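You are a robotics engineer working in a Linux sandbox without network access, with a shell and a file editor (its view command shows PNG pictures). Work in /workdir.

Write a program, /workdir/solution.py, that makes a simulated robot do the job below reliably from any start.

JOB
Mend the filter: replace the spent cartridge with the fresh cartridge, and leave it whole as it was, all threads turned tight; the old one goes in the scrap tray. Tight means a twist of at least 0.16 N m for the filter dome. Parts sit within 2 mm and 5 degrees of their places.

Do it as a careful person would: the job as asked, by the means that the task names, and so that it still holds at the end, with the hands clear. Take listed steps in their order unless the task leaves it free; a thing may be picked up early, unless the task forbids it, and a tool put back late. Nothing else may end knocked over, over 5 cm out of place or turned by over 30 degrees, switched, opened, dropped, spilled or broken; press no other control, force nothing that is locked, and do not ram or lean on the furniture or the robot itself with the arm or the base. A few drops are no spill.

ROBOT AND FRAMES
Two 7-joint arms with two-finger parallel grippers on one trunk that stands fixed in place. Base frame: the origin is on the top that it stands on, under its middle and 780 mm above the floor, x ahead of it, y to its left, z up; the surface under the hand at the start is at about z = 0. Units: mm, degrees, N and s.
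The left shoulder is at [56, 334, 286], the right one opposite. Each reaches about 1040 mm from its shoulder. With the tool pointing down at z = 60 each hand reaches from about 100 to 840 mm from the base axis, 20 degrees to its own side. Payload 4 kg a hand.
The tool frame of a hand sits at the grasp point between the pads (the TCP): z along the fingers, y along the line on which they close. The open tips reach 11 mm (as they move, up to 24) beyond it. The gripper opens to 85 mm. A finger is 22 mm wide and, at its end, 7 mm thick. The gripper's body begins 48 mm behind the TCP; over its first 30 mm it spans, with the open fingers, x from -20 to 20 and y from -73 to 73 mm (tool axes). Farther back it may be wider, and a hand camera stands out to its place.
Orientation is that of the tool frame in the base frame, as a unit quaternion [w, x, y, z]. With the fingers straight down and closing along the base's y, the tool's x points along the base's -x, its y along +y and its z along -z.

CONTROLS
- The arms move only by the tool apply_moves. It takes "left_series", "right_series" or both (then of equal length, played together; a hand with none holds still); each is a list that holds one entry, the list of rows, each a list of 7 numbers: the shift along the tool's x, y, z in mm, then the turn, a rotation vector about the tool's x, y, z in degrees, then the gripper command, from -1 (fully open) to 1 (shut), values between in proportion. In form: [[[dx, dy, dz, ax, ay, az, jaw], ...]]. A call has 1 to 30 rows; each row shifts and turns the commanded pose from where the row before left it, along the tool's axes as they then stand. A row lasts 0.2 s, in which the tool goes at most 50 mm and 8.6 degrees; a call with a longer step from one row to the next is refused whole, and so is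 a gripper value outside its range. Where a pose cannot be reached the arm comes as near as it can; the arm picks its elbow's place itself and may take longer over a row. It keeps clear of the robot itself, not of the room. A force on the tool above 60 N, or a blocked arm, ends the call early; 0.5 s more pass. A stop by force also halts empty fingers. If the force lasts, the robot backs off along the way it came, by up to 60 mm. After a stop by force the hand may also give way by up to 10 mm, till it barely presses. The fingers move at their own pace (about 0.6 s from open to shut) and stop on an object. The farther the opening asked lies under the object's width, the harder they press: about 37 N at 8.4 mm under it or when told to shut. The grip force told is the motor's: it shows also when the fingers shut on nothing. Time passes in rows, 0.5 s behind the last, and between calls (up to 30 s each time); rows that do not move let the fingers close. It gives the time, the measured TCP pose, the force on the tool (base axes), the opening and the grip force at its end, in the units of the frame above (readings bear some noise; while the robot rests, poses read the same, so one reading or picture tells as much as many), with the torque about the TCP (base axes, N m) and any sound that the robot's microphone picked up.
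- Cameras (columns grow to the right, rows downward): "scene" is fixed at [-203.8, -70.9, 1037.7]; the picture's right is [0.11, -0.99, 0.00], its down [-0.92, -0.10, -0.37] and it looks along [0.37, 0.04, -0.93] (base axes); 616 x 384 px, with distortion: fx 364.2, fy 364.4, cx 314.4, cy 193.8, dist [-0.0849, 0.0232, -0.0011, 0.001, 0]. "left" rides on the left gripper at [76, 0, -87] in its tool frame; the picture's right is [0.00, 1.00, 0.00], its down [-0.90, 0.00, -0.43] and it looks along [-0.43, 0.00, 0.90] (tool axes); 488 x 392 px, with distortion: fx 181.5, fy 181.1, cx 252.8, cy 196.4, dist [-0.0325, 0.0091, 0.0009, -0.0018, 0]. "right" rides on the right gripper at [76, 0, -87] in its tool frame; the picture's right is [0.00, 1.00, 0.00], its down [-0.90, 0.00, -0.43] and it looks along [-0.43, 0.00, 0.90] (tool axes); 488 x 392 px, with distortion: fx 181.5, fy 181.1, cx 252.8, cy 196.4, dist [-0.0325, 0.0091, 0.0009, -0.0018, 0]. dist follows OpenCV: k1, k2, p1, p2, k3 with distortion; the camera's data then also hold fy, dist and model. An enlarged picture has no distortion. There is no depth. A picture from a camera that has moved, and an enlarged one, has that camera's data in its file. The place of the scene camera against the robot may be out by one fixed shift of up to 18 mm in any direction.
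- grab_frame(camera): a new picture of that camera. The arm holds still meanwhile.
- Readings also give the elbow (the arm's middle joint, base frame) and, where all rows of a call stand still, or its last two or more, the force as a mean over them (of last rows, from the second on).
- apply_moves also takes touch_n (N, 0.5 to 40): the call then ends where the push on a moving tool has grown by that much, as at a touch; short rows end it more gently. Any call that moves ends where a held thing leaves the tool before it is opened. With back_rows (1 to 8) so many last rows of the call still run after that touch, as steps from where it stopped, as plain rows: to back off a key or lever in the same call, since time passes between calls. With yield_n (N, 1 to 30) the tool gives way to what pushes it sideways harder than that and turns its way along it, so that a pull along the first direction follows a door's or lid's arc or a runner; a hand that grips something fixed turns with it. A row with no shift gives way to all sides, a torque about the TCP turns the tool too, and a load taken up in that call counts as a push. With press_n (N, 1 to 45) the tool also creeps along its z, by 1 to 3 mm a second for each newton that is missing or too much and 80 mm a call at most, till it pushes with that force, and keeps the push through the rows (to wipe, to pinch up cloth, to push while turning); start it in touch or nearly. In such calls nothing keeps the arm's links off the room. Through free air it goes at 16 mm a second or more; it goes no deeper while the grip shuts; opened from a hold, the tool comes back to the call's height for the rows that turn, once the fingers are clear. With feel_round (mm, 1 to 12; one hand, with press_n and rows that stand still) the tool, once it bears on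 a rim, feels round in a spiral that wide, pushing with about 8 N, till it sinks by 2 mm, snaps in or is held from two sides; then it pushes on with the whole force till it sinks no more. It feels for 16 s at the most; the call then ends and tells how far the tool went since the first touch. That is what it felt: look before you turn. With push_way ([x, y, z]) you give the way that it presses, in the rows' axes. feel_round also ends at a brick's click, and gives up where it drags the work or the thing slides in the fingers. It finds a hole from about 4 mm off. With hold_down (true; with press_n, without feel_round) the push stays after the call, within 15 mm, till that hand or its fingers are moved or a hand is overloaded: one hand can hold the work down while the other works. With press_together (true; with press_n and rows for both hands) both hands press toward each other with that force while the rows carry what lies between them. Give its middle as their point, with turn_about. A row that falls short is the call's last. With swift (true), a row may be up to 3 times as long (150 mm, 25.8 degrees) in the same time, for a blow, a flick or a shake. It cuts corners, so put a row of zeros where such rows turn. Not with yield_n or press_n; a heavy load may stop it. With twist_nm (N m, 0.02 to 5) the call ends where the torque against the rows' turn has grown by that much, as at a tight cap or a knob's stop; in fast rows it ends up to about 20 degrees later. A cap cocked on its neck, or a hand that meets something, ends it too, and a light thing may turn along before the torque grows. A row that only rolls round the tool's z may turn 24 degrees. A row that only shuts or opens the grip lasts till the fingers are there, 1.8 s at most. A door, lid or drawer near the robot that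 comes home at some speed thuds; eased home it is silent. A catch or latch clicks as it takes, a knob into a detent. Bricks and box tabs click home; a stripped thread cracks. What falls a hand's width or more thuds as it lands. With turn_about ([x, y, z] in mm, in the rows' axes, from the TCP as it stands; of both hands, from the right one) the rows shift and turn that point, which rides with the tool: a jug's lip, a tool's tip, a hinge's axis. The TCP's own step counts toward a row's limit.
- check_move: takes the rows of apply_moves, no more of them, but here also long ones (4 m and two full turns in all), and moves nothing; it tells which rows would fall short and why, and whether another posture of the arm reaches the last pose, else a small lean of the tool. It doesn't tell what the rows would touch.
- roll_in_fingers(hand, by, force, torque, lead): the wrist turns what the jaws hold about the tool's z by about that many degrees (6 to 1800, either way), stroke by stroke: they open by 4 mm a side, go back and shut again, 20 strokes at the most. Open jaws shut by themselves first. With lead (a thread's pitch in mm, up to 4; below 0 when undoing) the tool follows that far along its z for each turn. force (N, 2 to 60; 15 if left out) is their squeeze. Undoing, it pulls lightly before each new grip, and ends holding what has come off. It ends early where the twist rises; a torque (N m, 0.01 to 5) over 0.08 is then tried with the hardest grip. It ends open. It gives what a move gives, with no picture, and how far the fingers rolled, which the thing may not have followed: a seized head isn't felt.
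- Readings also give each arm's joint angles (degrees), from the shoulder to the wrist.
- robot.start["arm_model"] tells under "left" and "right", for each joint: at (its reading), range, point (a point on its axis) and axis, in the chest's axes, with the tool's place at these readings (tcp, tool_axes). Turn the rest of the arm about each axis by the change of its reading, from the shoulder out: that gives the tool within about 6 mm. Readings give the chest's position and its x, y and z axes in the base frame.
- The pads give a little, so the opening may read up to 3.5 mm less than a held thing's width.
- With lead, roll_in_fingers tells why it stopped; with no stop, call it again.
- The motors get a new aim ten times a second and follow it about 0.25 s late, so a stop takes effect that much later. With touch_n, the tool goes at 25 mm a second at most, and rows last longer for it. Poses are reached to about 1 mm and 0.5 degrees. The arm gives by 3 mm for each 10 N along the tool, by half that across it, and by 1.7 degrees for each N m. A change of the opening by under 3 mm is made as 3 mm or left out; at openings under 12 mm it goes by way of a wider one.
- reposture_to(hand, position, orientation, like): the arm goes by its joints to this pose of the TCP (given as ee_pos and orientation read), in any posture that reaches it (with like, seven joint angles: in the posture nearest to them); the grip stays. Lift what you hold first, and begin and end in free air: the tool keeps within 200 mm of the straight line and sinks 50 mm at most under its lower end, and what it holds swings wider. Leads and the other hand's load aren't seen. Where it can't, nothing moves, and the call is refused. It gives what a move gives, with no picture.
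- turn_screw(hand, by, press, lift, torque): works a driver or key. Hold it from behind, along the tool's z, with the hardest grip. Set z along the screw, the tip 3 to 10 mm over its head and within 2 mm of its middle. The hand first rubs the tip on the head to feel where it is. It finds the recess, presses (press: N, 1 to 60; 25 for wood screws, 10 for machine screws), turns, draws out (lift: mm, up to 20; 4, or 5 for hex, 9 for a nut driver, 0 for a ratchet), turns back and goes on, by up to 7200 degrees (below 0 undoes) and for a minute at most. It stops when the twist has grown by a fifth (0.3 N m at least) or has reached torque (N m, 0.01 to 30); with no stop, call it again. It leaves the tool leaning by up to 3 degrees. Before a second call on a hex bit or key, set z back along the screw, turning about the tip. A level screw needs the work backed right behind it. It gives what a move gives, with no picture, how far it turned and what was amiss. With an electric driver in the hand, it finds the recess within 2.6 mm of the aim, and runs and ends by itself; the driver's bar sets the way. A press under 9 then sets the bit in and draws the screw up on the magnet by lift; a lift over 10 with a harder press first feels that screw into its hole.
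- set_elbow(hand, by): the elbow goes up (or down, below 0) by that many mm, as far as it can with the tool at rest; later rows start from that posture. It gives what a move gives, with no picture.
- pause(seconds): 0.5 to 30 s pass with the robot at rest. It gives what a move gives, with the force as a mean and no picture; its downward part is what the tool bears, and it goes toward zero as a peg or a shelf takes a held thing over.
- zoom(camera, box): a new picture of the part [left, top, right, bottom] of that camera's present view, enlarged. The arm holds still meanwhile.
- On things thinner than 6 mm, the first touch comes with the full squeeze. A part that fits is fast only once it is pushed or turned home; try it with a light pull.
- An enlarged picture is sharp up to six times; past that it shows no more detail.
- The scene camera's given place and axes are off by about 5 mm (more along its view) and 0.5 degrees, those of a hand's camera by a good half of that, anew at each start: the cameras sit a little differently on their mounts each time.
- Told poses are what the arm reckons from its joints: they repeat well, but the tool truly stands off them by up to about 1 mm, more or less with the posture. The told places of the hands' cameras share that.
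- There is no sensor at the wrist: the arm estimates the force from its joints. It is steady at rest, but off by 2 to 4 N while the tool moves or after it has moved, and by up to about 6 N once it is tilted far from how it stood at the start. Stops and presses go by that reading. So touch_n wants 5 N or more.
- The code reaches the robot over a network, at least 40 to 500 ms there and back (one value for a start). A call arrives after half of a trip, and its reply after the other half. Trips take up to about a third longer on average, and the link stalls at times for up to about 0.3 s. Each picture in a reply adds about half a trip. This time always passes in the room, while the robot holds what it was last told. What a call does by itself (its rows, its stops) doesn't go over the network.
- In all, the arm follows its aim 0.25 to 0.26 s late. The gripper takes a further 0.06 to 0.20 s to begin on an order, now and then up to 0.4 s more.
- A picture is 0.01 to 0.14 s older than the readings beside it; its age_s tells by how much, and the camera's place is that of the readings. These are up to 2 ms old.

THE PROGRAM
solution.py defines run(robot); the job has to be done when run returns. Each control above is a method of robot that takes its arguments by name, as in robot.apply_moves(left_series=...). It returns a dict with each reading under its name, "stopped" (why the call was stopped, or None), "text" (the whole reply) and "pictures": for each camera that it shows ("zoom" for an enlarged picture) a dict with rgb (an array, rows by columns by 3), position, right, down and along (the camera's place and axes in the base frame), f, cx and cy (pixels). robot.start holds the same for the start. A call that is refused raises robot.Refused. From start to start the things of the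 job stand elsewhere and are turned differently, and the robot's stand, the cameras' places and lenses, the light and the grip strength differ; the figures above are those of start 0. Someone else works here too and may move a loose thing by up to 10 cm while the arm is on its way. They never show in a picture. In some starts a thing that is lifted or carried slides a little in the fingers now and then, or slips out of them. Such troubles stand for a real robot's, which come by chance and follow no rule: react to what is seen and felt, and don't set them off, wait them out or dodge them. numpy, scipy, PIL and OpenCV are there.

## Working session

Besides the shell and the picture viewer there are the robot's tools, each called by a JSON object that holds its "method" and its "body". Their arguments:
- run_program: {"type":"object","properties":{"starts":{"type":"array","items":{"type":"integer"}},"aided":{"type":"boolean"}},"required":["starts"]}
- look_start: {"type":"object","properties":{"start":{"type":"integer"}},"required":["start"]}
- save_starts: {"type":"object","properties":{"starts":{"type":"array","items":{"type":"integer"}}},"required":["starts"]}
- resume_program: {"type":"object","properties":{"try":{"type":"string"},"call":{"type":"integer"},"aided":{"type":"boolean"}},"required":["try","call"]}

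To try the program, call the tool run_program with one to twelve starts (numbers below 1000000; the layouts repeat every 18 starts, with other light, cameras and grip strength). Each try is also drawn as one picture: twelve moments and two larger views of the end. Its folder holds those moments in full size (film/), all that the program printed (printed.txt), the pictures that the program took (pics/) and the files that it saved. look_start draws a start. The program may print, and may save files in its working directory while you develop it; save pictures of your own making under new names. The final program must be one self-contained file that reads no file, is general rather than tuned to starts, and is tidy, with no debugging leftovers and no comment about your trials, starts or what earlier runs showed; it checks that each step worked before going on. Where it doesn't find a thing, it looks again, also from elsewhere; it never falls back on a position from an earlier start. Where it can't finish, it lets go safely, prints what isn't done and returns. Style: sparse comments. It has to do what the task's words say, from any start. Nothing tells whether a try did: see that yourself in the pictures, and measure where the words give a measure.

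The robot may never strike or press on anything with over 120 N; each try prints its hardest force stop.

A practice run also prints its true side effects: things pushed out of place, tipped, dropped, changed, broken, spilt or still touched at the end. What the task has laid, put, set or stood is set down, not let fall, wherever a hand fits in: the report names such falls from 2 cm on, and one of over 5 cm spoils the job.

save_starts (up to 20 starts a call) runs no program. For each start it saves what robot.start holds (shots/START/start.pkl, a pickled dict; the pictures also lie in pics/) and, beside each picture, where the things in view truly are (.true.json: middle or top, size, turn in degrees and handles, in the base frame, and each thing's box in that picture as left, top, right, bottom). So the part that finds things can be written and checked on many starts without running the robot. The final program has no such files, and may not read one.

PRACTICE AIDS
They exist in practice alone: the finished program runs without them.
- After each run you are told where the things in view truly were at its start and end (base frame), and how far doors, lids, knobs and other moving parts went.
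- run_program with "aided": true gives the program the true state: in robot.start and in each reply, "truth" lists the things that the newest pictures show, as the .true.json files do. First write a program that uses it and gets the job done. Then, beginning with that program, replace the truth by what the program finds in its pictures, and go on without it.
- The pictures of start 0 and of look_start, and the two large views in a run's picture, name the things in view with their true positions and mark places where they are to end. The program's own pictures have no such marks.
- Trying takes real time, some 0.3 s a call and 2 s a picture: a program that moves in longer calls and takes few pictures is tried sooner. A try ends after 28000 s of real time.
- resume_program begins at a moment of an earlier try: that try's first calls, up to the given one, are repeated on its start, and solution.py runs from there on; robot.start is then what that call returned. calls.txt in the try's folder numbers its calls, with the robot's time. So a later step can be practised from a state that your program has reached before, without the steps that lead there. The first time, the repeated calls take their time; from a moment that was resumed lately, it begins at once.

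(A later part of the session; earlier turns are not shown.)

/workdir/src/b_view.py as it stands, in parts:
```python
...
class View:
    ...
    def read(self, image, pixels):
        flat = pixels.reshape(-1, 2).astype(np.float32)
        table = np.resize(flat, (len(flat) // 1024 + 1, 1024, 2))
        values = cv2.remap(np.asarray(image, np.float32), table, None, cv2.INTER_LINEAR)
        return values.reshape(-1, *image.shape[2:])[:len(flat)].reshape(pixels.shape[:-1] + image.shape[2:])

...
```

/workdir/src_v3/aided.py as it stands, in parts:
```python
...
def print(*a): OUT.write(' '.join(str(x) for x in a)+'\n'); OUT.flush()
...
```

{"method": "run_program", "body": {"starts": [58,59,60,61,62,63,64,65,66,67,68,69]}}

```text
start 58: the program ran to its end; ended at 1531 s after 1481 calls; force stops 0; side effects: none; picture: runs/034_start58/film.png
truly, at the start (base frame, mm): fresh cartridge middle [167.0, -206.0, 31.0], turned 134.0 degrees; filter dome middle [117.0, -5.0, 79.0], turned -90.0 degrees; cleaner plug middle [648.0, -350.0, 150.0], turned -90.0 degrees; filter leaflet middle [357.0, -245.0, 115.0], turned -90.0 degrees; measuring jug middle [560.0, 220.0, 73.0], turned 78.0 degrees; cleaner lid middle [498.0, -500.0, 124.0], turned to -0.0 degrees (shut 0.0, open 95.0); rinsing bowl middle [320.0, 220.0, 40.0], turned -90.0 degrees; cleaner cord middle [616.0, -377.0, 36.0]; funnel middle [555.0, 10.0, 63.0], turned -65.0 degrees; kitchen scale middle [335.0, 15.0, 9.0], turned -86.0 degrees; ultrasonic cleaner middle [490.0, -500.0, 61.0], turned -90.0 degrees; cleaner power button middle [402.0, -525.0, 59.0], slid to -0.0 (shut 0.0, open 2.0); kitchen scale tare button middle [253.0, -46.0, 19.0], slid to -0.0 (shut 0.0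, open 2.0); wide tarry glass bowl middle [300.0, -490.0, 27.0], turned -90.0 degrees; tarry glass downstem middle [238.0, -404.0, 8.0], turned -97.0 degrees; sooty glass bowl middle [270.0, -550.0, 27.0], turned -90.0 degrees
truly, at the end (base frame, mm): filter dome middle [116.0, -4.0, 79.0], turned 91.0 degrees; spent cartridge middle [83.0, 182.0, 35.0], turned -63.0 degrees; filter scrap top [87.0, 200.0, 4.0], turned -90.0 degrees; cleaner lid middle [498.0, -500.0, 124.0], turned to -0.0 degrees (shut 0.0, open 95.0); filter base middle [116.0, 7.0, 19.0], turned -91.0 degrees; kitchen scale tare button middle [253.0, -46.0, 19.0], slid to -0.0 (shut 0.0, open 2.0); cleaner plug middle [648.0, -350.0, 150.0], turned -90.0 degrees; bottle cap middle [470.0, -700.0, 143.0], turned -90.0 degrees; cartridge stand middle [97.0, -175.0, 9.0], turned -90.0 degrees; ultrasonic cleaner middle [490.0, -500.0, 61.0], turned -90.0 degrees; kitchen scale middle [335.0, 15.0, 9.0], turned -86.0 degrees; scrap tray middle [87.0, 200.0, 14.0], turned -90.0 degrees; wide tarry glass bowl middle [300.0, -490.0, 27.0], turned -90.0 degrees; monitor plug middle [648.0, -720.0, 150.0], turned -90.0 degrees; bottle of cleaning alcohol middle [470.0, -700.0, 74.0], turned -90.0 degrees; cleaner cord middle [616.0, -377.0, 36.0]
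truly, parts that move: cleaner lid turns from 0 (shut) to 95 (open) degrees: -0 at the start, -0 to -0 on the way, -0 at the end; cleaner power button slides from 0 (shut) to 2 (open) mm: -0 at the start, -0 to -0 on the way, -0 at the end; kitchen scale tare button slides from 0 (shut) to 2 (open) mm: -0 at the start, -0 to -0 on the way, -0 at the end; top desk drawer unit drawer slides from 0 (shut) to 405 (open) mm: 0 at the start, 0 to 0 on the way, 0 at the end; glass cleaner bottle trigger turns from 0 (shut) to 20 (open) degrees: -0 at the start, -0 to -0 on the way, -0 at the end
Done: the fresh cartridge is in, the dome is tight, and the spent cartridge is in the tray.

start 59: the program ran to its end; ended at 838 s after 665 calls; force stops 0; side effects: none; picture: runs/034_start59/film.png
truly, at the start (base frame, mm): fresh cartridge middle [176.0, -174.0, 31.0], turned -57.0 degrees; filter dome middle [117.0, -5.0, 79.0], turned -90.0 degrees; filter scrap top [87.0, 200.0, 4.0], turned -90.0 degrees; cleaner plug middle [648.0, -350.0, 150.0], turned -90.0 degrees; measuring jug middle [560.0, 220.0, 73.0], turned 78.0 degrees; filter leaflet middle [357.0, -245.0, 115.0], turned -90.0 degrees; rinsing bowl middle [320.0, 220.0, 40.0], turned -90.0 degrees; funnel middle [555.0, 10.0, 63.0], turned -65.0 degrees; cleaner lid middle [498.0, -500.0, 124.0], turned to -0.0 degrees (shut 0.0, open 95.0); kitchen scale middle [335.0, 15.0, 9.0], turned -86.0 degrees; cleaner cord middle [616.0, -377.0, 36.0]; ultrasonic cleaner middle [490.0, -500.0, 61.0], turned -90.0 degrees; kitchen scale tare button middle [253.0, -46.0, 19.0], slid to -0.0 (shut 0.0, open 2.0); cleaner power button middle [402.0, -525.0, 59.0], slid to -0.0 (shut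 0.0, open 2.0); wide tarry glass bowl middle [300.0, -490.0, 27.0], turned -90.0 degrees; tarry glass downstem middle [238.0, -404.0, 8.0], turned -97.0 degrees
truly, at the end (base frame, mm): filter dome middle [118.0, -6.0, 79.0], turned 74.0 degrees; spent cartridge middle [85.0, 178.0, 35.0], turned -43.0 degrees; filter scrap top [87.0, 200.0, 4.0], turned -90.0 degrees; cleaner lid middle [498.0, -500.0, 124.0], turned to -0.0 degrees (shut 0.0, open 95.0); filter base middle [118.0, 5.0, 19.0], turned -91.0 degrees; kitchen scale tare button middle [253.0, -46.0, 19.0], slid to -0.0 (shut 0.0, open 2.0); cleaner plug middle [648.0, -350.0, 150.0], turned -90.0 degrees; bottle cap middle [470.0, -700.0, 143.0], turned -90.0 degrees; cartridge stand middle [97.0, -175.0, 9.0], turned -90.0 degrees; ultrasonic cleaner middle [490.0, -500.0, 61.0], turned -90.0 degrees; kitchen scale middle [335.0, 15.0, 9.0], turned -86.0 degrees; scrap tray middle [87.0, 200.0, 14.0], turned -90.0 degrees; wide tarry glass bowl middle [300.0, -490.0, 27.0], turned -90.0 degrees; monitor plug middle [648.0, -720.0, 150.0], turned -90.0 degrees; bottle of cleaning alcohol middle [470.0, -700.0, 74.0], turned -90.0 degrees; cleaner cord middle [616.0, -377.0, 36.0]
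truly, parts that move: cleaner lid turns from 0 (shut) to 95 (open) degrees: -0 at the start, -0 to -0 on the way, -0 at the end; kitchen scale tare button slides from 0 (shut) to 2 (open) mm: -0 at the start, -0 to -0 on the way, -0 at the end; cleaner power button slides from 0 (shut) to 2 (open) mm: -0 at the start, -0 to -0 on the way, -0 at the end
Done: the fresh cartridge is in, the dome is tight, and the spent cartridge is in the tray.

start 60: the program ran to its end; ended at 878 s after 710 calls; force stops 0; side effects: none; picture: runs/034_start60/film.png
truly, at the start (base frame, mm): fresh cartridge middle [181.0, 149.0, 31.0], turned -157.0 degrees; filter dome middle [117.0, -5.0, 79.0], turned -90.0 degrees; filter scrap top [87.0, 200.0, 4.0], turned -90.0 degrees; kitchen scale middle [335.0, 15.0, 9.0], turned -86.0 degrees; kitchen scale tare button middle [253.0, -46.0, 19.0], slid to -0.0 (shut 0.0, open 2.0); funnel middle [555.0, 10.0, 63.0], turned -65.0 degrees; filter leaflet middle [357.0, -245.0, 115.0], turned -90.0 degrees; rinsing bowl middle [320.0, 220.0, 40.0], turned -90.0 degrees; measuring jug middle [560.0, 220.0, 73.0], turned 78.0 degrees; filter base middle [117.0, 6.0, 19.0], turned -90.0 degrees; cartridge stand middle [97.0, -175.0, 9.0], turned -90.0 degrees
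truly, at the end (base frame, mm): fresh cartridge middle [117.0, -5.0, 53.0], turned 136.0 degrees; filter dome middle [117.0, -5.0, 79.0], turned 88.0 degrees; spent cartridge middle [81.0, 181.0, 35.0], turned -53.0 degrees; filter scrap top [87.0, 200.0, 4.0], turned -90.0 degrees; filter base middle [117.0, 6.0, 19.0], turned -91.0 degrees; kitchen scale tare button middle [253.0, -46.0, 19.0], slid to -0.0 (shut 0.0, open 2.0); cartridge stand middle [97.0, -175.0, 9.0], turned -90.0 degrees; kitchen scale middle [335.0, 15.0, 9.0], turned -86.0 degrees; scrap tray middle [87.0, 200.0, 14.0], turned -90.0 degrees; rinsing bowl middle [320.0, 220.0, 40.0], turned -90.0 degrees; filter leaflet middle [357.0, -245.0, 115.0], turned -90.0 degrees; measuring jug middle [560.0, 220.0, 73.0], turned 78.0 degrees
truly, parts that move: kitchen scale tare button slides from 0 (shut) to 2 (open) mm: -0 at the start, -0 to -0 on the way, -0 at the end
Done: the fresh cartridge is in, the dome is tight, and the spent cartridge is in the tray.

start 61: the program ran to its end; ended at 1004 s after 809 calls; force stops 0; side effects: none; picture: runs/034_start61/film.png
truly, at the start (base frame, mm): fresh cartridge middle [168.0, -108.0, 31.0], turned 67.0 degrees; filter dome middle [117.0, -5.0, 79.0], turned -90.0 degrees; filter scrap top [87.0, 200.0, 4.0], turned -90.0 degrees; measuring jug middle [560.0, 220.0, 73.0], turned 78.0 degrees; rinsing bowl middle [320.0, 220.0, 40.0], turned -90.0 degrees; filter leaflet middle [357.0, -245.0, 115.0], turned -90.0 degrees; funnel middle [555.0, 10.0, 63.0], turned -65.0 degrees; kitchen scale middle [335.0, 15.0, 9.0], turned -86.0 degrees; kitchen scale tare button middle [253.0, -46.0, 19.0], slid to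 -0.0 (shut 0.0, open 2.0); filter base middle [117.0, 6.0, 19.0], turned -90.0 degrees; cleaner plug middle [648.0, -350.0, 150.0], turned -90.0 degrees; scrap tray middle [87.0, 200.0, 14.0], turned -90.0 degrees; cartridge stand middle [97.0, -175.0, 9.0], turned -90.0 degrees
truly, at the end (base frame, mm): fresh cartridge middle [117.0, -3.0, 53.0], turned 112.0 degrees; filter dome middle [117.0, -4.0, 79.0], turned 58.0 degrees; spent cartridge middle [84.0, 182.0, 35.0], turned -64.0 degrees; filter scrap top [87.0, 200.0, 4.0], turned -90.0 degrees; filter base middle [117.0, 7.0, 19.0], turned -91.0 degrees; kitchen scale tare button middle [253.0, -46.0, 19.0], slid to -0.0 (shut 0.0, open 2.0); cartridge stand middle [97.0, -175.0, 9.0], turned -90.0 degrees; kitchen scale middle [335.0, 15.0, 9.0], turned -86.0 degrees; scrap tray middle [87.0, 200.0, 14.0], turned -90.0 degrees; rinsing bowl middle [320.0, 220.0, 40.0], turned -90.0 degrees; filter leaflet middle [357.0, -245.0, 115.0], turned -90.0 degrees; measuring jug middle [560.0, 220.0, 73.0], turned 78.0 degrees
truly, parts that move: kitchen scale tare button slides from 0 (shut) to 2 (open) mm: -0 at the start, -0 to -0 on the way, -0 at the end
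Done: the fresh cartridge is in, the dome is tight, and the spent cartridge is in the tray.

start 62: the program ran to its end; ended at 936 s after 742 calls; force stops 0; side effects: none; picture: runs/034_start62/film.png
truly, at the start (base frame, mm): fresh cartridge middle [120.0, -260.0, 31.0], turned 79.0 degrees; filter dome middle [117.0, -5.0, 79.0], turned -90.0 degrees; filter scrap top [87.0, 200.0, 4.0], turned -90.0 degrees; measuring jug middle [560.0, 220.0, 73.0], turned 78.0 degrees; rinsing bowl middle [320.0, 220.0, 40.0], turned -90.0 degrees; funnel middle [555.0, 10.0, 63.0], turned -65.0 degrees; kitchen scale middle [335.0, 15.0, 9.0], turned -86.0 degrees; filter leaflet middle [357.0, -245.0, 115.0], turned -90.0 degrees; cleaner plug middle [648.0, -350.0, 150.0], turned -90.0 degrees; kitchen scale tare button middle [253.0, -46.0, 19.0], slid to -0.0 (shut 0.0, open 2.0); cleaner lid middle [498.0, -500.0, 124.0], turned to -0.0 degrees (shut 0.0, open 95.0); cleaner cord middle [616.0, -377.0, 36.0]; cleaner power button middle [402.0, -525.0, 59.0], slid to -0.0 (shut 0.0, open 2.0); filter base middle [117.0, 6.0, 19.0], turned -90.0 degrees; scrap tray middle [87.0, 200.0, 14.0], turned -90.0 degrees; tarry glass downstem middle [238.0, -404.0, 8.0], turned -97.0 degrees
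truly, at the end (base frame, mm): filter dome middle [117.0, -4.0, 79.0], turned 42.0 degrees; spent cartridge middle [80.0, 183.0, 35.0], turned -63.0 degrees; filter scrap top [87.0, 200.0, 4.0], turned -90.0 degrees; cleaner lid middle [498.0, -500.0, 124.0], turned to -0.0 degrees (shut 0.0, open 95.0); filter base middle [117.0, 7.0, 19.0], turned -91.0 degrees; kitchen scale tare button middle [253.0, -46.0, 19.0], slid to -0.0 (shut 0.0, open 2.0); cleaner plug middle [648.0, -350.0, 150.0], turned -90.0 degrees; bottle cap middle [470.0, -700.0, 143.0], turned -90.0 degrees; cleaner power button middle [402.0, -525.0, 59.0], slid to -0.0 (shut 0.0, open 2.0); cartridge stand middle [97.0, -175.0, 9.0], turned -90.0 degrees; ultrasonic cleaner middle [490.0, -500.0, 61.0], turned -90.0 degrees; kitchen scale middle [335.0, 15.0, 9.0], turned -86.0 degrees; scrap tray middle [87.0, 200.0, 14.0], turned -90.0 degrees; wide tarry glass bowl middle [300.0, -490.0, 27.0], turned -90.0 degrees; monitor plug middle [648.0, -720.0, 150.0], turned -90.0 degrees; bottle of cleaning alcohol middle [470.0, -700.0, 74.0], turned -90.0 degrees
truly, parts that move: kitchen scale tare button slides from 0 (shut) to 2 (open) mm: -0 at the start, -0 to -0 on the way, -0 at the end; cleaner lid turns from 0 (shut) to 95 (open) degrees: -0 at the start, -0 to -0 on the way, -0 at the end; cleaner power button slides from 0 (shut) to 2 (open) mm: -0 at the start, -0 to -0 on the way, -0 at the end
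Done: the fresh cartridge is in, the dome is tight, and the spent cartridge is in the tray.

start 63: the program ran to its end; ended at 973 s after 834 calls; force stops 0; side effects: none; picture: runs/034_start63/film.png
truly, at the start (base frame, mm): fresh cartridge middle [28.0, -241.0, 31.0], turned -103.0 degrees; filter dome middle [117.0, -5.0, 79.0], turned -90.0 degrees; filter scrap top [87.0, 200.0, 4.0], turned -90.0 degrees; cleaner plug middle [648.0, -350.0, 150.0], turned -90.0 degrees; filter leaflet middle [357.0, -245.0, 115.0], turned -90.0 degrees; cleaner lid middle [498.0, -500.0, 124.0], turned to -0.0 degrees (shut 0.0, open 95.0); cleaner cord middle [616.0, -377.0, 36.0]; measuring jug middle [560.0, 220.0, 73.0], turned 78.0 degrees; ultrasonic cleaner middle [490.0, -500.0, 61.0], turned -90.0 degrees; rinsing bowl middle [320.0, 220.0, 40.0], turned -90.0 degrees; funnel middle [555.0, 10.0, 63.0], turned -65.0 degrees; wide tarry glass bowl middle [300.0, -490.0, 27.0], turned -90.0 degrees; tarry glass downstem middle [238.0, -404.0, 8.0], turned -97.0 degrees; kitchen scale middle [335.0, 15.0, 9.0], turned -86.0 degrees; kitchen scale tare button middle [253.0, -46.0, 19.0], slid to -0.0 (shut 0.0, open 2.0); sooty glass bowl middle [270.0, -550.0, 27.0], turned -90.0 degrees
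truly, at the end (base frame, mm): filter dome middle [117.0, -5.0, 79.0], turned 55.0 degrees; spent cartridge middle [84.0, 186.0, 35.0], turned -64.0 degrees; filter scrap top [87.0, 200.0, 4.0], turned -90.0 degrees; cleaner lid middle [498.0, -500.0, 124.0], turned to -0.0 degrees (shut 0.0, open 95.0); filter base middle [117.0, 6.0, 19.0], turned -91.0 degrees; kitchen scale tare button middle [253.0, -46.0, 19.0], slid to -0.0 (shut 0.0, open 2.0); cleaner plug middle [648.0, -350.0, 150.0], turned -90.0 degrees; bottle cap middle [470.0, -700.0, 143.0], turned -90.0 degrees; cartridge stand middle [97.0, -175.0, 9.0], turned -90.0 degrees; ultrasonic cleaner middle [490.0, -500.0, 61.0], turned -90.0 degrees; kitchen scale middle [335.0, 15.0, 9.0], turned -86.0 degrees; scrap tray middle [87.0, 200.0, 14.0], turned -90.0 degrees; wide tarry glass bowl middle [300.0, -490.0, 27.0], turned -90.0 degrees; monitor plug middle [648.0, -720.0, 150.0], turned -90.0 degrees; bottle of cleaning alcohol middle [470.0, -700.0, 74.0], turned -90.0 degrees; cleaner cord middle [616.0, -377.0, 36.0]
truly, parts that move: cleaner lid turns from 0 (shut) to 95 (open) degrees: -0 at the start, -0 to -0 on the way, -0 at the end; kitchen scale tare button slides from 0 (shut) to 2 (open) mm: -0 at the start, -0 to -0 on the way, -0 at the end; top desk drawer unit drawer slides from 0 (shut) to 405 (open) mm: 0 at the start, 0 to 0 on the way, 0 at the end; glass cleaner bottle trigger turns from 0 (shut) to 20 (open) degrees: -0 at the start, -0 to -0 on the way, -0 at the end
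Done: the fresh cartridge is in, the dome is tight, and the spent cartridge is in the tray.

start 64: the program ran to its end; ended at 1100 s after 728 calls; force stops 0; side effects: none; picture: runs/034_start64/film.png
truly, at the start (base frame, mm): fresh cartridge middle [5.0, -205.0, 31.0], turned 99.0 degrees; filter dome middle [117.0, -5.0, 79.0], turned -90.0 degrees; filter scrap top [87.0, 200.0, 4.0], turned -90.0 degrees; filter leaflet middle [357.0, -245.0, 115.0], turned -90.0 degrees; measuring jug middle [560.0, 220.0, 73.0], turned 78.0 degrees; rinsing bowl middle [320.0, 220.0, 40.0], turned -90.0 degrees; cleaner plug middle [648.0, -350.0, 150.0], turned -90.0 degrees; funnel middle [555.0, 10.0, 63.0], turned -65.0 degrees; kitchen scale middle [335.0, 15.0, 9.0], turned -86.0 degrees; kitchen scale tare button middle [253.0, -46.0, 19.0], slid to -0.0 (shut 0.0, open 2.0); cleaner lid middle [498.0, -500.0, 124.0], turned to -0.0 degrees (shut 0.0, open 95.0); cleaner cord middle [616.0, -377.0, 36.0]; tarry glass downstem middle [238.0, -404.0, 8.0], turned -97.0 degrees; ultrasonic cleaner middle [490.0, -500.0, 61.0], turned -90.0 degrees
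truly, at the end (base frame, mm): filter dome middle [117.0, -6.0, 79.0], turned 95.0 degrees; spent cartridge middle [88.0, 185.0, 35.0], turned -23.0 degrees; filter scrap top [87.0, 200.0, 4.0], turned -90.0 degrees; cleaner lid middle [498.0, -500.0, 124.0], turned to -0.0 degrees (shut 0.0, open 95.0); filter base middle [117.0, 5.0, 19.0], turned -92.0 degrees; kitchen scale tare button middle [253.0, -46.0, 19.0], slid to -0.0 (shut 0.0, open 2.0); cleaner plug middle [648.0, -350.0, 150.0], turned -90.0 degrees; bottle cap middle [470.0, -700.0, 143.0], turned -90.0 degrees; cartridge stand middle [97.0, -175.0, 9.0], turned -90.0 degrees; ultrasonic cleaner middle [490.0, -500.0, 61.0], turned -90.0 degrees; kitchen scale middle [335.0, 15.0, 9.0], turned -86.0 degrees; scrap tray middle [87.0, 200.0, 14.0], turned -90.0 degrees; wide tarry glass bowl middle [300.0, -490.0, 27.0], turned -90.0 degrees; monitor plug middle [648.0, -720.0, 150.0], turned -90.0 degrees; bottle of cleaning alcohol middle [470.0, -700.0, 74.0], turned -90.0 degrees; cleaner cord middle [616.0, -377.0, 36.0]
truly, parts that move: kitchen scale tare button slides from 0 (shut) to 2 (open) mm: -0 at the start, -0 to -0 on the way, -0 at the end; cleaner lid turns from 0 (shut) to 95 (open) degrees: -0 at the start, -0 to -0 on the way, -0 at the end
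Setback: neither hand could take the fresh cartridge where it was
Done: the fresh cartridge is in, the dome is tight, and the spent cartridge is in the tray.

start 65: the program ran to its end; ended at 1087 s after 835 calls; force stops 0; side effects: none; picture: runs/034_start65/film.png
truly, at the start (base frame, mm): fresh cartridge middle [23.0, -240.0, 31.0], turned -98.0 degrees; filter dome middle [117.0, -5.0, 79.0], turned -90.0 degrees; filter scrap top [87.0, 200.0, 4.0], turned -90.0 degrees; cleaner plug middle [648.0, -350.0, 150.0], turned -90.0 degrees; filter leaflet middle [357.0, -245.0, 115.0], turned -90.0 degrees; measuring jug middle [560.0, 220.0, 73.0], turned 78.0 degrees; cleaner lid middle [498.0, -500.0, 124.0], turned to -0.0 degrees (shut 0.0, open 95.0); rinsing bowl middle [320.0, 220.0, 40.0], turned -90.0 degrees; funnel middle [555.0, 10.0, 63.0], turned -65.0 degrees; cleaner cord middle [616.0, -377.0, 36.0]; ultrasonic cleaner middle [490.0, -500.0, 61.0], turned -90.0 degrees; cleaner power button middle [402.0, -525.0, 59.0], slid to -0.0 (shut 0.0, open 2.0); kitchen scale middle [335.0, 15.0, 9.0], turned -86.0 degrees; wide tarry glass bowl middle [300.0, -490.0, 27.0], turned -90.0 degrees; tarry glass downstem middle [238.0, -404.0, 8.0], turned -97.0 degrees; kitchen scale tare button middle [253.0, -46.0, 19.0], slid to -0.0 (shut 0.0, open 2.0)
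truly, at the end (base frame, mm): filter dome middle [119.0, -5.0, 79.0], turned 39.0 degrees; spent cartridge middle [89.0, 184.0, 35.0], turned -63.0 degrees; filter scrap top [87.0, 200.0, 4.0], turned -90.0 degrees; cleaner lid middle [498.0, -500.0, 124.0], turned to -0.0 degrees (shut 0.0, open 95.0); filter base middle [119.0, 6.0, 19.0], turned -92.0 degrees; kitchen scale tare button middle [253.0, -46.0, 19.0], slid to -0.0 (shut 0.0, open 2.0); cleaner plug middle [648.0, -350.0, 150.0], turned -90.0 degrees; bottle cap middle [470.0, -700.0, 143.0], turned -90.0 degrees; cartridge stand middle [97.0, -175.0, 9.0], turned -90.0 degrees; ultrasonic cleaner middle [490.0, -500.0, 61.0], turned -90.0 degrees; kitchen scale middle [335.0, 15.0, 9.0], turned -86.0 degrees; scrap tray middle [87.0, 200.0, 14.0], turned -90.0 degrees; wide tarry glass bowl middle [300.0, -490.0, 27.0], turned -90.0 degrees; monitor plug middle [648.0, -720.0, 150.0], turned -90.0 degrees; bottle of cleaning alcohol middle [470.0, -700.0, 74.0], turned -90.0 degrees; cleaner cord middle [616.0, -377.0, 36.0]
truly, parts that move: cleaner lid turns from 0 (shut) to 95 (open) degrees: -0 at the start, -0 to -0 on the way, -0 at the end; cleaner power button slides from 0 (shut) to 2 (open) mm: -0 at the start, -0 to -0 on the way, -0 at the end; kitchen scale tare button slides from 0 (shut) to 2 (open) mm: -0 at the start, -0 to -0 on the way, -0 at the end; glass cleaner bottle trigger turns from 0 (shut) to 20 (open) degrees: -0 at the start, -0 to -0 on the way, -0 at the end
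Setback: the brass screen slipped out of the fingers
Done: the fresh cartridge is in, the dome is tight, and the spent cartridge is in the tray.

start 66: the program ran to its end; ended at 799 s after 697 calls; force stops 0; side effects: none; picture: runs/034_start66/film.png
truly, at the start (base frame, mm): fresh cartridge middle [177.0, -117.0, 31.0], turned 130.0 degrees; filter dome middle [117.0, -5.0, 79.0], turned -90.0 degrees; filter scrap top [87.0, 200.0, 4.0], turned -90.0 degrees; measuring jug middle [560.0, 220.0, 73.0], turned 78.0 degrees; filter leaflet middle [357.0, -245.0, 115.0], turned -90.0 degrees; rinsing bowl middle [320.0, 220.0, 40.0], turned -90.0 degrees; funnel middle [555.0, 10.0, 63.0], turned -65.0 degrees; cleaner plug middle [648.0, -350.0, 150.0], turned -90.0 degrees; kitchen scale middle [335.0, 15.0, 9.0], turned -86.0 degrees; kitchen scale tare button middle [253.0, -46.0, 19.0], slid to -0.0 (shut 0.0, open 2.0); cleaner cord middle [616.0, -377.0, 36.0]; cleaner lid middle [498.0, -500.0, 124.0], turned to -0.0 degrees (shut 0.0, open 95.0)
truly, at the end (base frame, mm): filter dome middle [116.0, -5.0, 79.0], turned 102.0 degrees; spent cartridge middle [87.0, 181.0, 35.0], turned -23.0 degrees; filter scrap top [87.0, 200.0, 4.0], turned -90.0 degrees; filter base middle [117.0, 6.0, 19.0], turned -92.0 degrees; kitchen scale tare button middle [253.0, -46.0, 19.0], slid to -0.0 (shut 0.0, open 2.0); cartridge stand middle [97.0, -175.0, 9.0], turned -90.0 degrees; kitchen scale middle [335.0, 15.0, 9.0], turned -86.0 degrees; scrap tray middle [87.0, 200.0, 14.0], turned -90.0 degrees; rinsing bowl middle [320.0, 220.0, 40.0], turned -90.0 degrees; filter leaflet middle [357.0, -245.0, 115.0], turned -90.0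 degrees; measuring jug middle [560.0, 220.0, 73.0], turned 78.0 degrees
truly, parts that move: kitchen scale tare button slides from 0 (shut) to 2 (open) mm: -0 at the start, -0 to -0 on the way, -0 at the end; cleaner lid turns from 0 (shut) to 95 (open) degrees: -0 at the start, -0 to -0 on the way, -0 at the end
Setback: the dome slipped out of the fingers
Done: the fresh cartridge is in, the dome is tight, and the spent cartridge is in the tray.

start 67: the program ran to its end; ended at 1004 s after 639 calls; force stops 0; side effects: none; picture: runs/034_start67/film.png
truly, at the start (base frame, mm): fresh cartridge middle [172.0, -173.0, 31.0], turned -135.0 degrees; filter dome middle [117.0, -5.0, 79.0], turned -90.0 degrees; filter scrap top [87.0, 200.0, 4.0], turned -90.0 degrees; cleaner plug middle [648.0, -350.0, 150.0], turned -90.0 degrees; filter leaflet middle [357.0, -245.0, 115.0], turned -90.0 degrees; measuring jug middle [560.0, 220.0, 73.0], turned 78.0 degrees; rinsing bowl middle [320.0, 220.0, 40.0], turned -90.0 degrees; cleaner cord middle [616.0, -377.0, 36.0]; funnel middle [555.0, 10.0, 63.0], turned -65.0 degrees; cleaner lid middle [498.0, -500.0, 124.0], turned to -0.0 degrees (shut 0.0, open 95.0); kitchen scale middle [335.0, 15.0, 9.0], turned -86.0 degrees; ultrasonic cleaner middle [490.0, -500.0, 61.0], turned -90.0 degrees; kitchen scale tare button middle [253.0, -46.0, 19.0], slid to -0.0 (shut 0.0, open 2.0); cleaner power button middle [402.0, -525.0, 59.0], slid to -0.0 (shut 0.0, open 2.0); tarry glass downstem middle [238.0, -404.0, 8.0], turned -97.0 degrees; wide tarry glass bowl middle [300.0, -490.0, 27.0], turned -90.0 degrees
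truly, at the end (base frame, mm): filter dome middle [117.0, -5.0, 79.0], turned 92.0 degrees; spent cartridge middle [86.0, 179.0, 35.0], turned -43.0 degrees; filter scrap top [87.0, 200.0, 4.0], turned -90.0 degrees; cleaner lid middle [498.0, -500.0, 124.0], turned to -0.0 degrees (shut 0.0, open 95.0); filter base middle [118.0, 6.0, 19.0], turned -91.0 degrees; kitchen scale tare button middle [253.0, -46.0, 19.0], slid to -0.0 (shut 0.0, open 2.0); cleaner plug middle [648.0, -350.0, 150.0], turned -90.0 degrees; bottle cap middle [470.0, -700.0, 143.0], turned -90.0 degrees; cartridge stand middle [97.0, -175.0, 9.0], turned -90.0 degrees; ultrasonic cleaner middle [490.0, -500.0, 61.0], turned -90.0 degrees; kitchen scale middle [335.0, 15.0, 9.0], turned -86.0 degrees; scrap tray middle [87.0, 200.0, 14.0], turned -90.0 degrees; wide tarry glass bowl middle [300.0, -490.0, 27.0], turned -90.0 degrees; monitor plug middle [648.0, -720.0, 150.0], turned -90.0 degrees; bottle of cleaning alcohol middle [470.0, -700.0, 74.0], turned -90.0 degrees; rinsing bowl middle [320.0, 220.0, 40.0], turned -90.0 degrees
truly, parts that move: cleaner lid turns from 0 (shut) to 95 (open) degrees: -0 at the start, -0 to -0 on the way, -0 at the end; kitchen scale tare button slides from 0 (shut) to 2 (open) mm: -0 at the start, -0 to -0 on the way, -0 at the end; cleaner power button slides from 0 (shut) to 2 (open) mm: -0 at the start, -0 to -0 on the way, -0 at the end; top desk drawer unit drawer slides from 0 (shut) to 405 (open) mm: 0 at the start, 0 to 0 on the way, 0 at the end; glass cleaner bottle trigger turns from 0 (shut) to 20 (open) degrees: -0 at the start, -0 to -0 on the way, -0 at the end
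Done: the fresh cartridge is in, the dome is tight, and the spent cartridge is in the tray.

start 68: the program ran to its end; ended at 982 s after 813 calls; force stops 0; side effects: none; picture: runs/034_start68/film.png
truly, at the start (base frame, mm): fresh cartridge middle [197.0, -129.0, 31.0], turned -110.0 degrees; filter dome middle [117.0, -5.0, 79.0], turned -90.0 degrees; measuring jug middle [560.0, 220.0, 73.0], turned 78.0 degrees; rinsing bowl middle [320.0, 220.0, 40.0], turned -90.0 degrees; filter leaflet middle [357.0, -245.0, 115.0], turned -90.0 degrees; funnel middle [555.0, 10.0, 63.0], turned -65.0 degrees; kitchen scale tare button middle [253.0, -46.0, 19.0], slid to -0.0 (shut 0.0, open 2.0); kitchen scale middle [335.0, 15.0, 9.0], turned -86.0 degrees; filter base middle [117.0, 6.0, 19.0], turned -90.0 degrees; cleaner plug middle [648.0, -350.0, 150.0], turned -90.0 degrees; cartridge stand middle [97.0, -175.0, 9.0], turned -90.0 degrees
truly, at the end (base frame, mm): filter dome middle [118.0, -5.0, 79.0], turned 19.0 degrees; spent cartridge middle [82.0, 178.0, 35.0], turned -43.0 degrees; filter scrap top [87.0, 200.0, 4.0], turned -90.0 degrees; filter base middle [118.0, 6.0, 19.0], turned -92.0 degrees; kitchen scale tare button middle [253.0, -46.0, 19.0], slid to -0.0 (shut 0.0, open 2.0); cartridge stand middle [97.0, -175.0, 9.0], turned -90.0 degrees; kitchen scale middle [335.0, 15.0, 9.0], turned -86.0 degrees; scrap tray middle [87.0, 200.0, 14.0], turned -90.0 degrees; rinsing bowl middle [320.0, 220.0, 40.0], turned -90.0 degrees; filter leaflet middle [357.0, -245.0, 115.0], turned -90.0 degrees; measuring jug middle [560.0, 220.0, 73.0], turned 78.0 degrees
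truly, parts that move: kitchen scale tare button slides from 0 (shut) to 2 (open) mm: -0 at the start, -0 to -0 on the way, -0 at the end
Setback: the brass screen is not where it was seen
Done: the fresh cartridge is in, the dome is tight, and the spent cartridge is in the tray.

start 69: the program ran to its end; ended at 877 s after 789 calls; force stops 0; side effects: none; picture: runs/034_start69/film.png
truly, at the start (base frame, mm): fresh cartridge middle [-4.0, -247.0, 31.0], turned 170.0 degrees; filter dome middle [117.0, -5.0, 79.0], turned -90.0 degrees; filter scrap top [87.0, 200.0, 4.0], turned -90.0 degrees; cleaner plug middle [648.0, -350.0, 150.0], turned -90.0 degrees; filter leaflet middle [357.0, -245.0, 115.0], turned -90.0 degrees; cleaner lid middle [498.0, -500.0, 124.0], turned to -0.0 degrees (shut 0.0, open 95.0); measuring jug middle [560.0, 220.0, 73.0], turned 78.0 degrees; cleaner cord middle [616.0, -377.0, 36.0]; ultrasonic cleaner middle [490.0, -500.0, 61.0], turned -90.0 degrees; rinsing bowl middle [320.0, 220.0, 40.0], turned -90.0 degrees; funnel middle [555.0, 10.0, 63.0], turned -65.0 degrees; kitchen scale middle [335.0, 15.0, 9.0], turned -86.0 degrees; wide tarry glass bowl middle [300.0, -490.0, 27.0], turned -90.0 degrees; tarry glass downstem middle [238.0, -404.0, 8.0], turned -97.0 degrees; kitchen scale tare button middle [253.0, -46.0, 19.0], slid to -0.0 (shut 0.0, open 2.0); sooty glass bowl middle [270.0, -550.0, 27.0], turned -90.0 degrees
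truly, at the end (base frame, mm): filter dome middle [119.0, -5.0, 79.0], turned 96.0 degrees; spent cartridge middle [83.0, 180.0, 35.0], turned -52.0 degrees; filter scrap top [87.0, 200.0, 4.0], turned -90.0 degrees; cleaner lid middle [498.0, -500.0, 124.0], turned to -0.0 degrees (shut 0.0, open 95.0); filter base middle [119.0, 6.0, 19.0], turned -92.0 degrees; kitchen scale tare button middle [253.0, -46.0, 19.0], slid to -0.0 (shut 0.0, open 2.0); cleaner plug middle [648.0, -350.0, 150.0], turned -90.0 degrees; bottle cap middle [470.0, -700.0, 143.0], turned -90.0 degrees; cartridge stand middle [97.0, -175.0, 9.0], turned -90.0 degrees; ultrasonic cleaner middle [490.0, -500.0, 61.0], turned -90.0 degrees; kitchen scale middle [335.0, 15.0, 9.0], turned -86.0 degrees; scrap tray middle [87.0, 200.0, 14.0], turned -90.0 degrees; wide tarry glass bowl middle [300.0, -490.0, 27.0], turned -90.0 degrees; monitor plug middle [648.0, -720.0, 150.0], turned -90.0 degrees; cleaner cord middle [616.0, -377.0, 36.0]; bottle of cleaning alcohol middle [470.0, -700.0, 74.0], turned -90.0 degrees
truly, parts that move: cleaner lid turns from 0 (shut) to 95 (open) degrees: -0 at the start, -0 to -0 on the way, -0 at the end; kitchen scale tare button slides from 0 (shut) to 2 (open) mm: -0 at the start, -0 to -0 on the way, -0 at the end; glass cleaner bottle trigger turns from 0 (shut) to 20 (open) degrees: -0 at the start, -0 to -0 on the way, -0 at the end
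Done: the fresh cartridge is in, the dome is tight, and the spent cartridge is in the tray.
```

```bash
cd /workdir && cat dev/tight.py; ls runs/034_start58/pics | wc -l; ls runs/034_start58/pics | head -5; python - <<'E'
import json,glob,numpy as np,re
for r in ['034_start58']:
    fs=sorted(glob.glob(f'/workdir/runs/{r}/pics/*.json'))
    print(open(fs[5]).read()[:700])
E
```

```text
import re,sys,glob
for f in sorted(sum((glob.glob(f'/workdir/runs/{a}*/log.txt') for a in sys.argv[1:]),[])):
    L=open(f).read().split('\n'); 
    ks=[i for i,l in enumerate(L) if '> screw_on' in l]
    if not ks: continue
    tot=0; last=[]; stops=[]
    for l in L[ks[-1]:]:
        m=re.search(r'twist (\S+) (\S+) = \((\S+), (\S+), (\S+).* F (\S+) T (\S+)',l)
        if m:
            tot-=float(m[3]); last.append(f'{float(m[3]):.0f}/{float(m[4]):.1f}/F{float(m[6]):.0f}/T{float(m[7]):.2f}')
            if m[5].startswith('stop'): stops.append(int(tot))
    tops=re.findall(r'< feel_top = (\S+)','\n'.join(L))
    print(f.split('/')[-2],int(tot),stops,tops,' '.join(last[-5:]))
772
000_left.json
000_left.png
000_right.json
000_right.png
000_scene.json
{"position": [153.4, -72.1, 377.2], "right": [-0.8692, -0.4946, 0.0027], "down": [-0.4455, 0.7853, 0.4299], "along": [-0.2146, 0.3724, -0.9029], "f": 805.7, "cx": 242.2, "cy": 393.5, "age_s": 0.031}
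```

View /workdir/runs/034_start58/film.png

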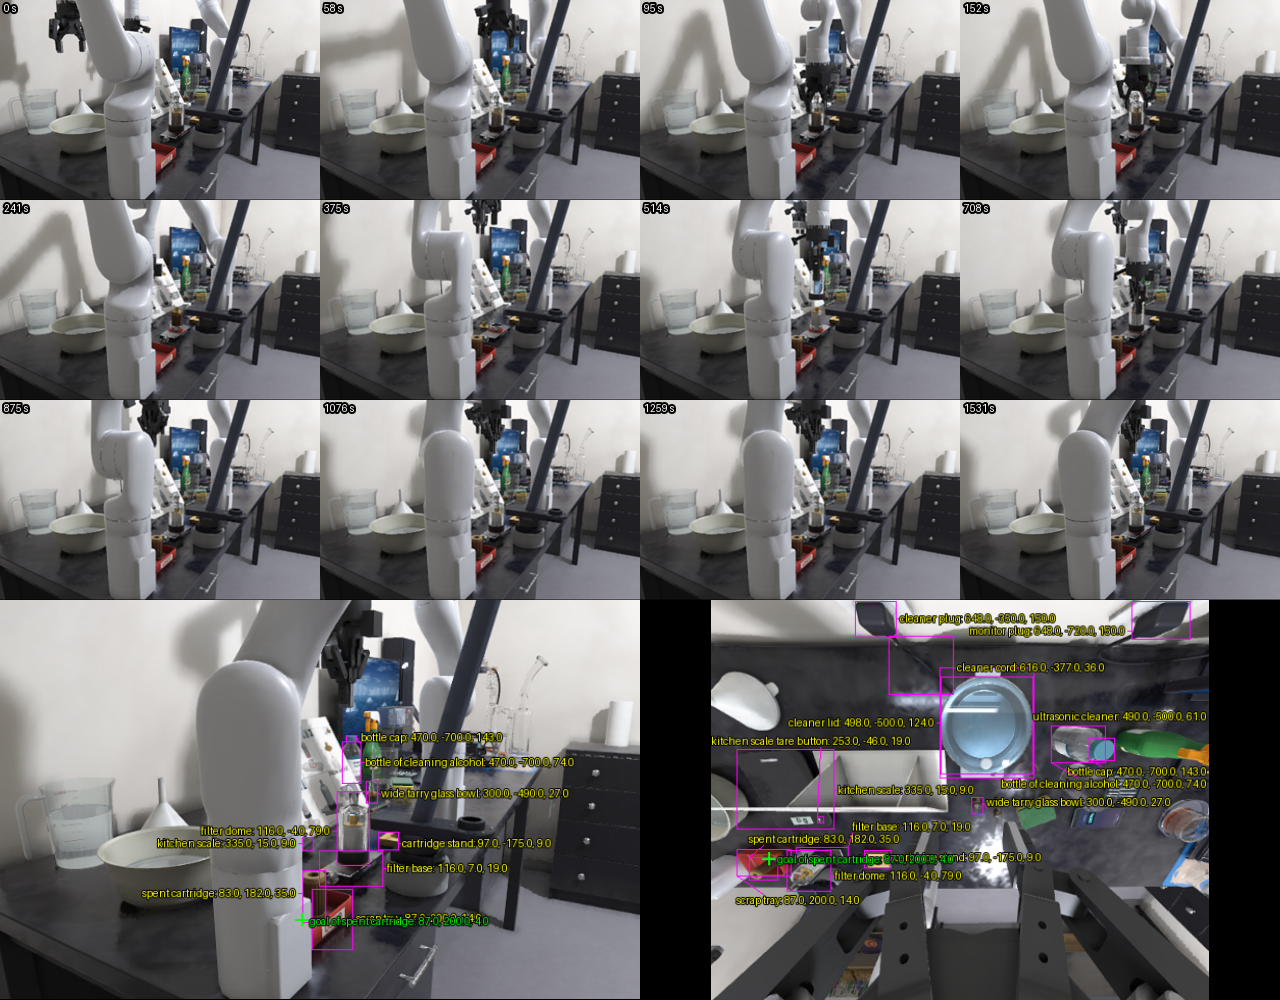

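```bash
cd /workdir && awk '$2>820' runs/034_start58/calls.txt | head -70 | awk '{printf "%s:%s:%s ",$1,$2,$4}'; echo; ls runs/034_start58/pics/*.png | tail -60 | xargs -n1 basename | tr '\n' ' '; cat mont.py
```

```text
699:820.9:apply_moves 700:821.7:apply_moves 701:822.7:pause 702:822.8:zoom 703:825.1:apply_moves 704:826.7:apply_moves 705:828.5:apply_moves 706:829.9:apply_moves 707:830.7:apply_moves 708:833.8:apply_moves 709:834.9:apply_moves 710:835.0:check_move 711:836.6:apply_moves 712:838.6:apply_moves 713:839.7:pause 714:839.8:grab_frame 715:841.0:pause 716:841.1:zoom 717:841.3:check_move 718:842.4:pause 719:842.4:grab_frame 720:843.7:pause 721:843.8:zoom 722:844.5:check_move 723:846.7:apply_moves 724:847.5:apply_moves 725:848.6:pause 726:848.6:grab_frame 727:849.9:pause 728:850.0:zoom 729:851.7:pause 730:851.8:zoom 731:853.2:pause 732:853.3:zoom 733:854.6:pause 734:854.7:zoom 735:855.0:check_move 736:858.4:apply_moves 737:859.5:pause 738:859.6:grab_frame 739:860.9:pause 740:860.9:zoom 741:861.6:check_move 742:863.4:apply_moves 743:864.2:apply_moves 744:865.3:pause 745:865.4:grab_frame 746:865.8:check_move 747:870.1:apply_moves 748:871.2:pause 749:871.3:grab_frame 750:872.5:pause 751:872.6:zoom 752:873.3:check_move 753:874.7:apply_moves 754:877.3:apply_moves 755:878.4:pause 756:878.5:grab_frame 757:879.7:pause 758:879.8:zoom 759:880.2:check_move 760:882.1:apply_moves 761:882.9:apply_moves 762:884.0:pause 763:884.1:grab_frame 764:885.3:pause 765:885.4:zoom 766:885.7:check_move 767:886.8:pause 768:886.9:grab_frame 
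824_zoom.png 826_zoom.png 828_zoom.png 833_left.png 835_zoom.png 837_zoom.png 839_zoom.png 841_zoom.png 845_left.png 847_zoom.png 852_left.png 856_left.png 858_zoom.png 864_left.png 866_zoom.png 871_left.png 873_zoom.png 876_left.png 878_zoom.png 880_zoom.png 885_left.png 887_zoom.png 889_zoom.png 891_zoom.png 893_zoom.png 897_left.png 899_zoom.png 904_left.png 908_left.png 910_zoom.png 916_left.png 918_zoom.png 923_left.png 925_zoom.png 928_left.png 930_zoom.png 932_zoom.png 937_left.png 939_zoom.png 941_zoom.png 943_zoom.png 945_zoom.png 949_left.png 951_zoom.png 956_left.png 960_left.png 962_zoom.png 967_left.png 969_zoom.png 974_left.png 977_zoom.png 980_left.png 982_zoom.png 984_zoom.png 986_zoom.png 991_left.png 993_zoom.png 995_zoom.png 997_zoom.png 999_zoom.png import sys, cv2, numpy as np
def mont(files,out,cols=2,scale=1.0):
    ims=[cv2.imread(f) if isinstance(f,str) else f for f in files]
    h=max(i.shape[0] for i in ims); w=max(i.shape[1] for i in ims)
    rows=(len(ims)+cols-1)//cols
    M=np.zeros((rows*h,cols*w,3),np.uint8)
    for k,i in enumerate(ims):
        M[k//cols*h:k//cols*h+i.shape[0],k%cols*w:k%cols*w+i.shape[1]]=i
    if scale!=1: M=cv2.resize(M,None,fx=scale,fy=scale,interpolation=cv2.INTER_AREA if scale<1 else cv2.INTER_CUBIC)
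    cv2.imwrite(out,M)
if __name__=='__main__':
    mont(sys.argv[3:],sys.argv[1],int(sys.argv[2]))
```

```bash
cd /workdir && P=runs/034_start58/pics; ls $P/7[0-4]*.png | xargs -n1 basename | tr '\n' ' '; python mont.py m1.png 3 $(ls $P/7[1-3]*.png | head -12)
```

```text
701_zoom.png 705_zoom.png 709_zoom.png 720_zoom.png 724_zoom.png 728_zoom.png 732_zoom.png 736_zoom.png 740_zoom.png 744_zoom.png 748_zoom.png 
```

View /workdir/m1.png

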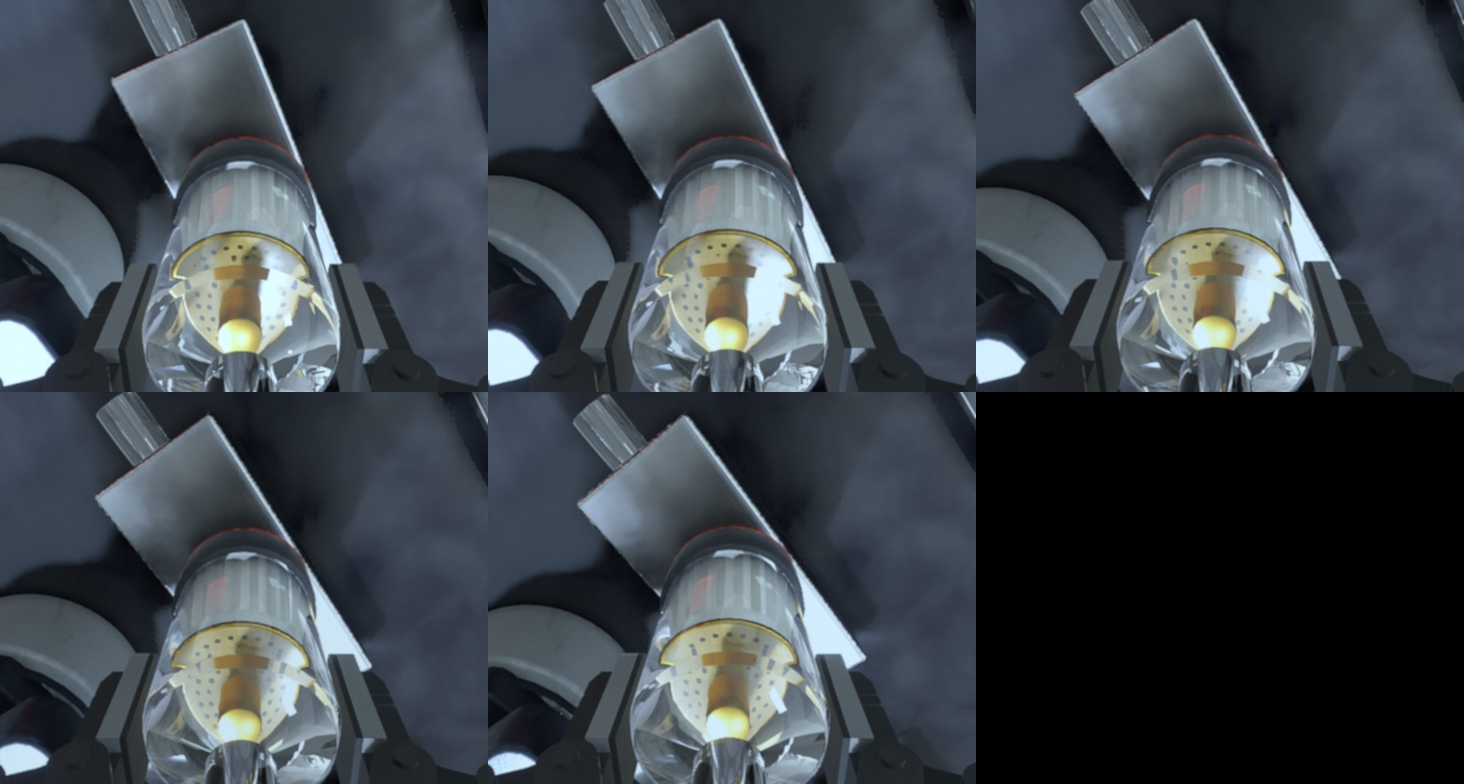

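```bash
cd /workdir && P=runs/034_start58/pics; ls $P/*.png | xargs -n1 basename | sort -n | awk -F_ '$1>745 && $1<850' | tr '\n' ' '; python mont.py m1.png 3 $(ls $P/*.png | awk -F/ '{split($NF,a,"_"); if (a[1]+0>=810 && a[1]+0<850) print}' | head -12)
```

```text
748_zoom.png 754_zoom.png 767_left.png 769_zoom.png 772_left.png 774_zoom.png 779_left.png 781_zoom.png 783_zoom.png 785_zoom.png 787_zoom.png 791_left.png 793_zoom.png 798_left.png 802_left.png 804_zoom.png 810_left.png 812_zoom.png 817_left.png 819_zoom.png 822_left.png 824_zoom.png 826_zoom.png 828_zoom.png 833_left.png 835_zoom.png 837_zoom.png 839_zoom.png 841_zoom.png 845_left.png 847_zoom.png 
```

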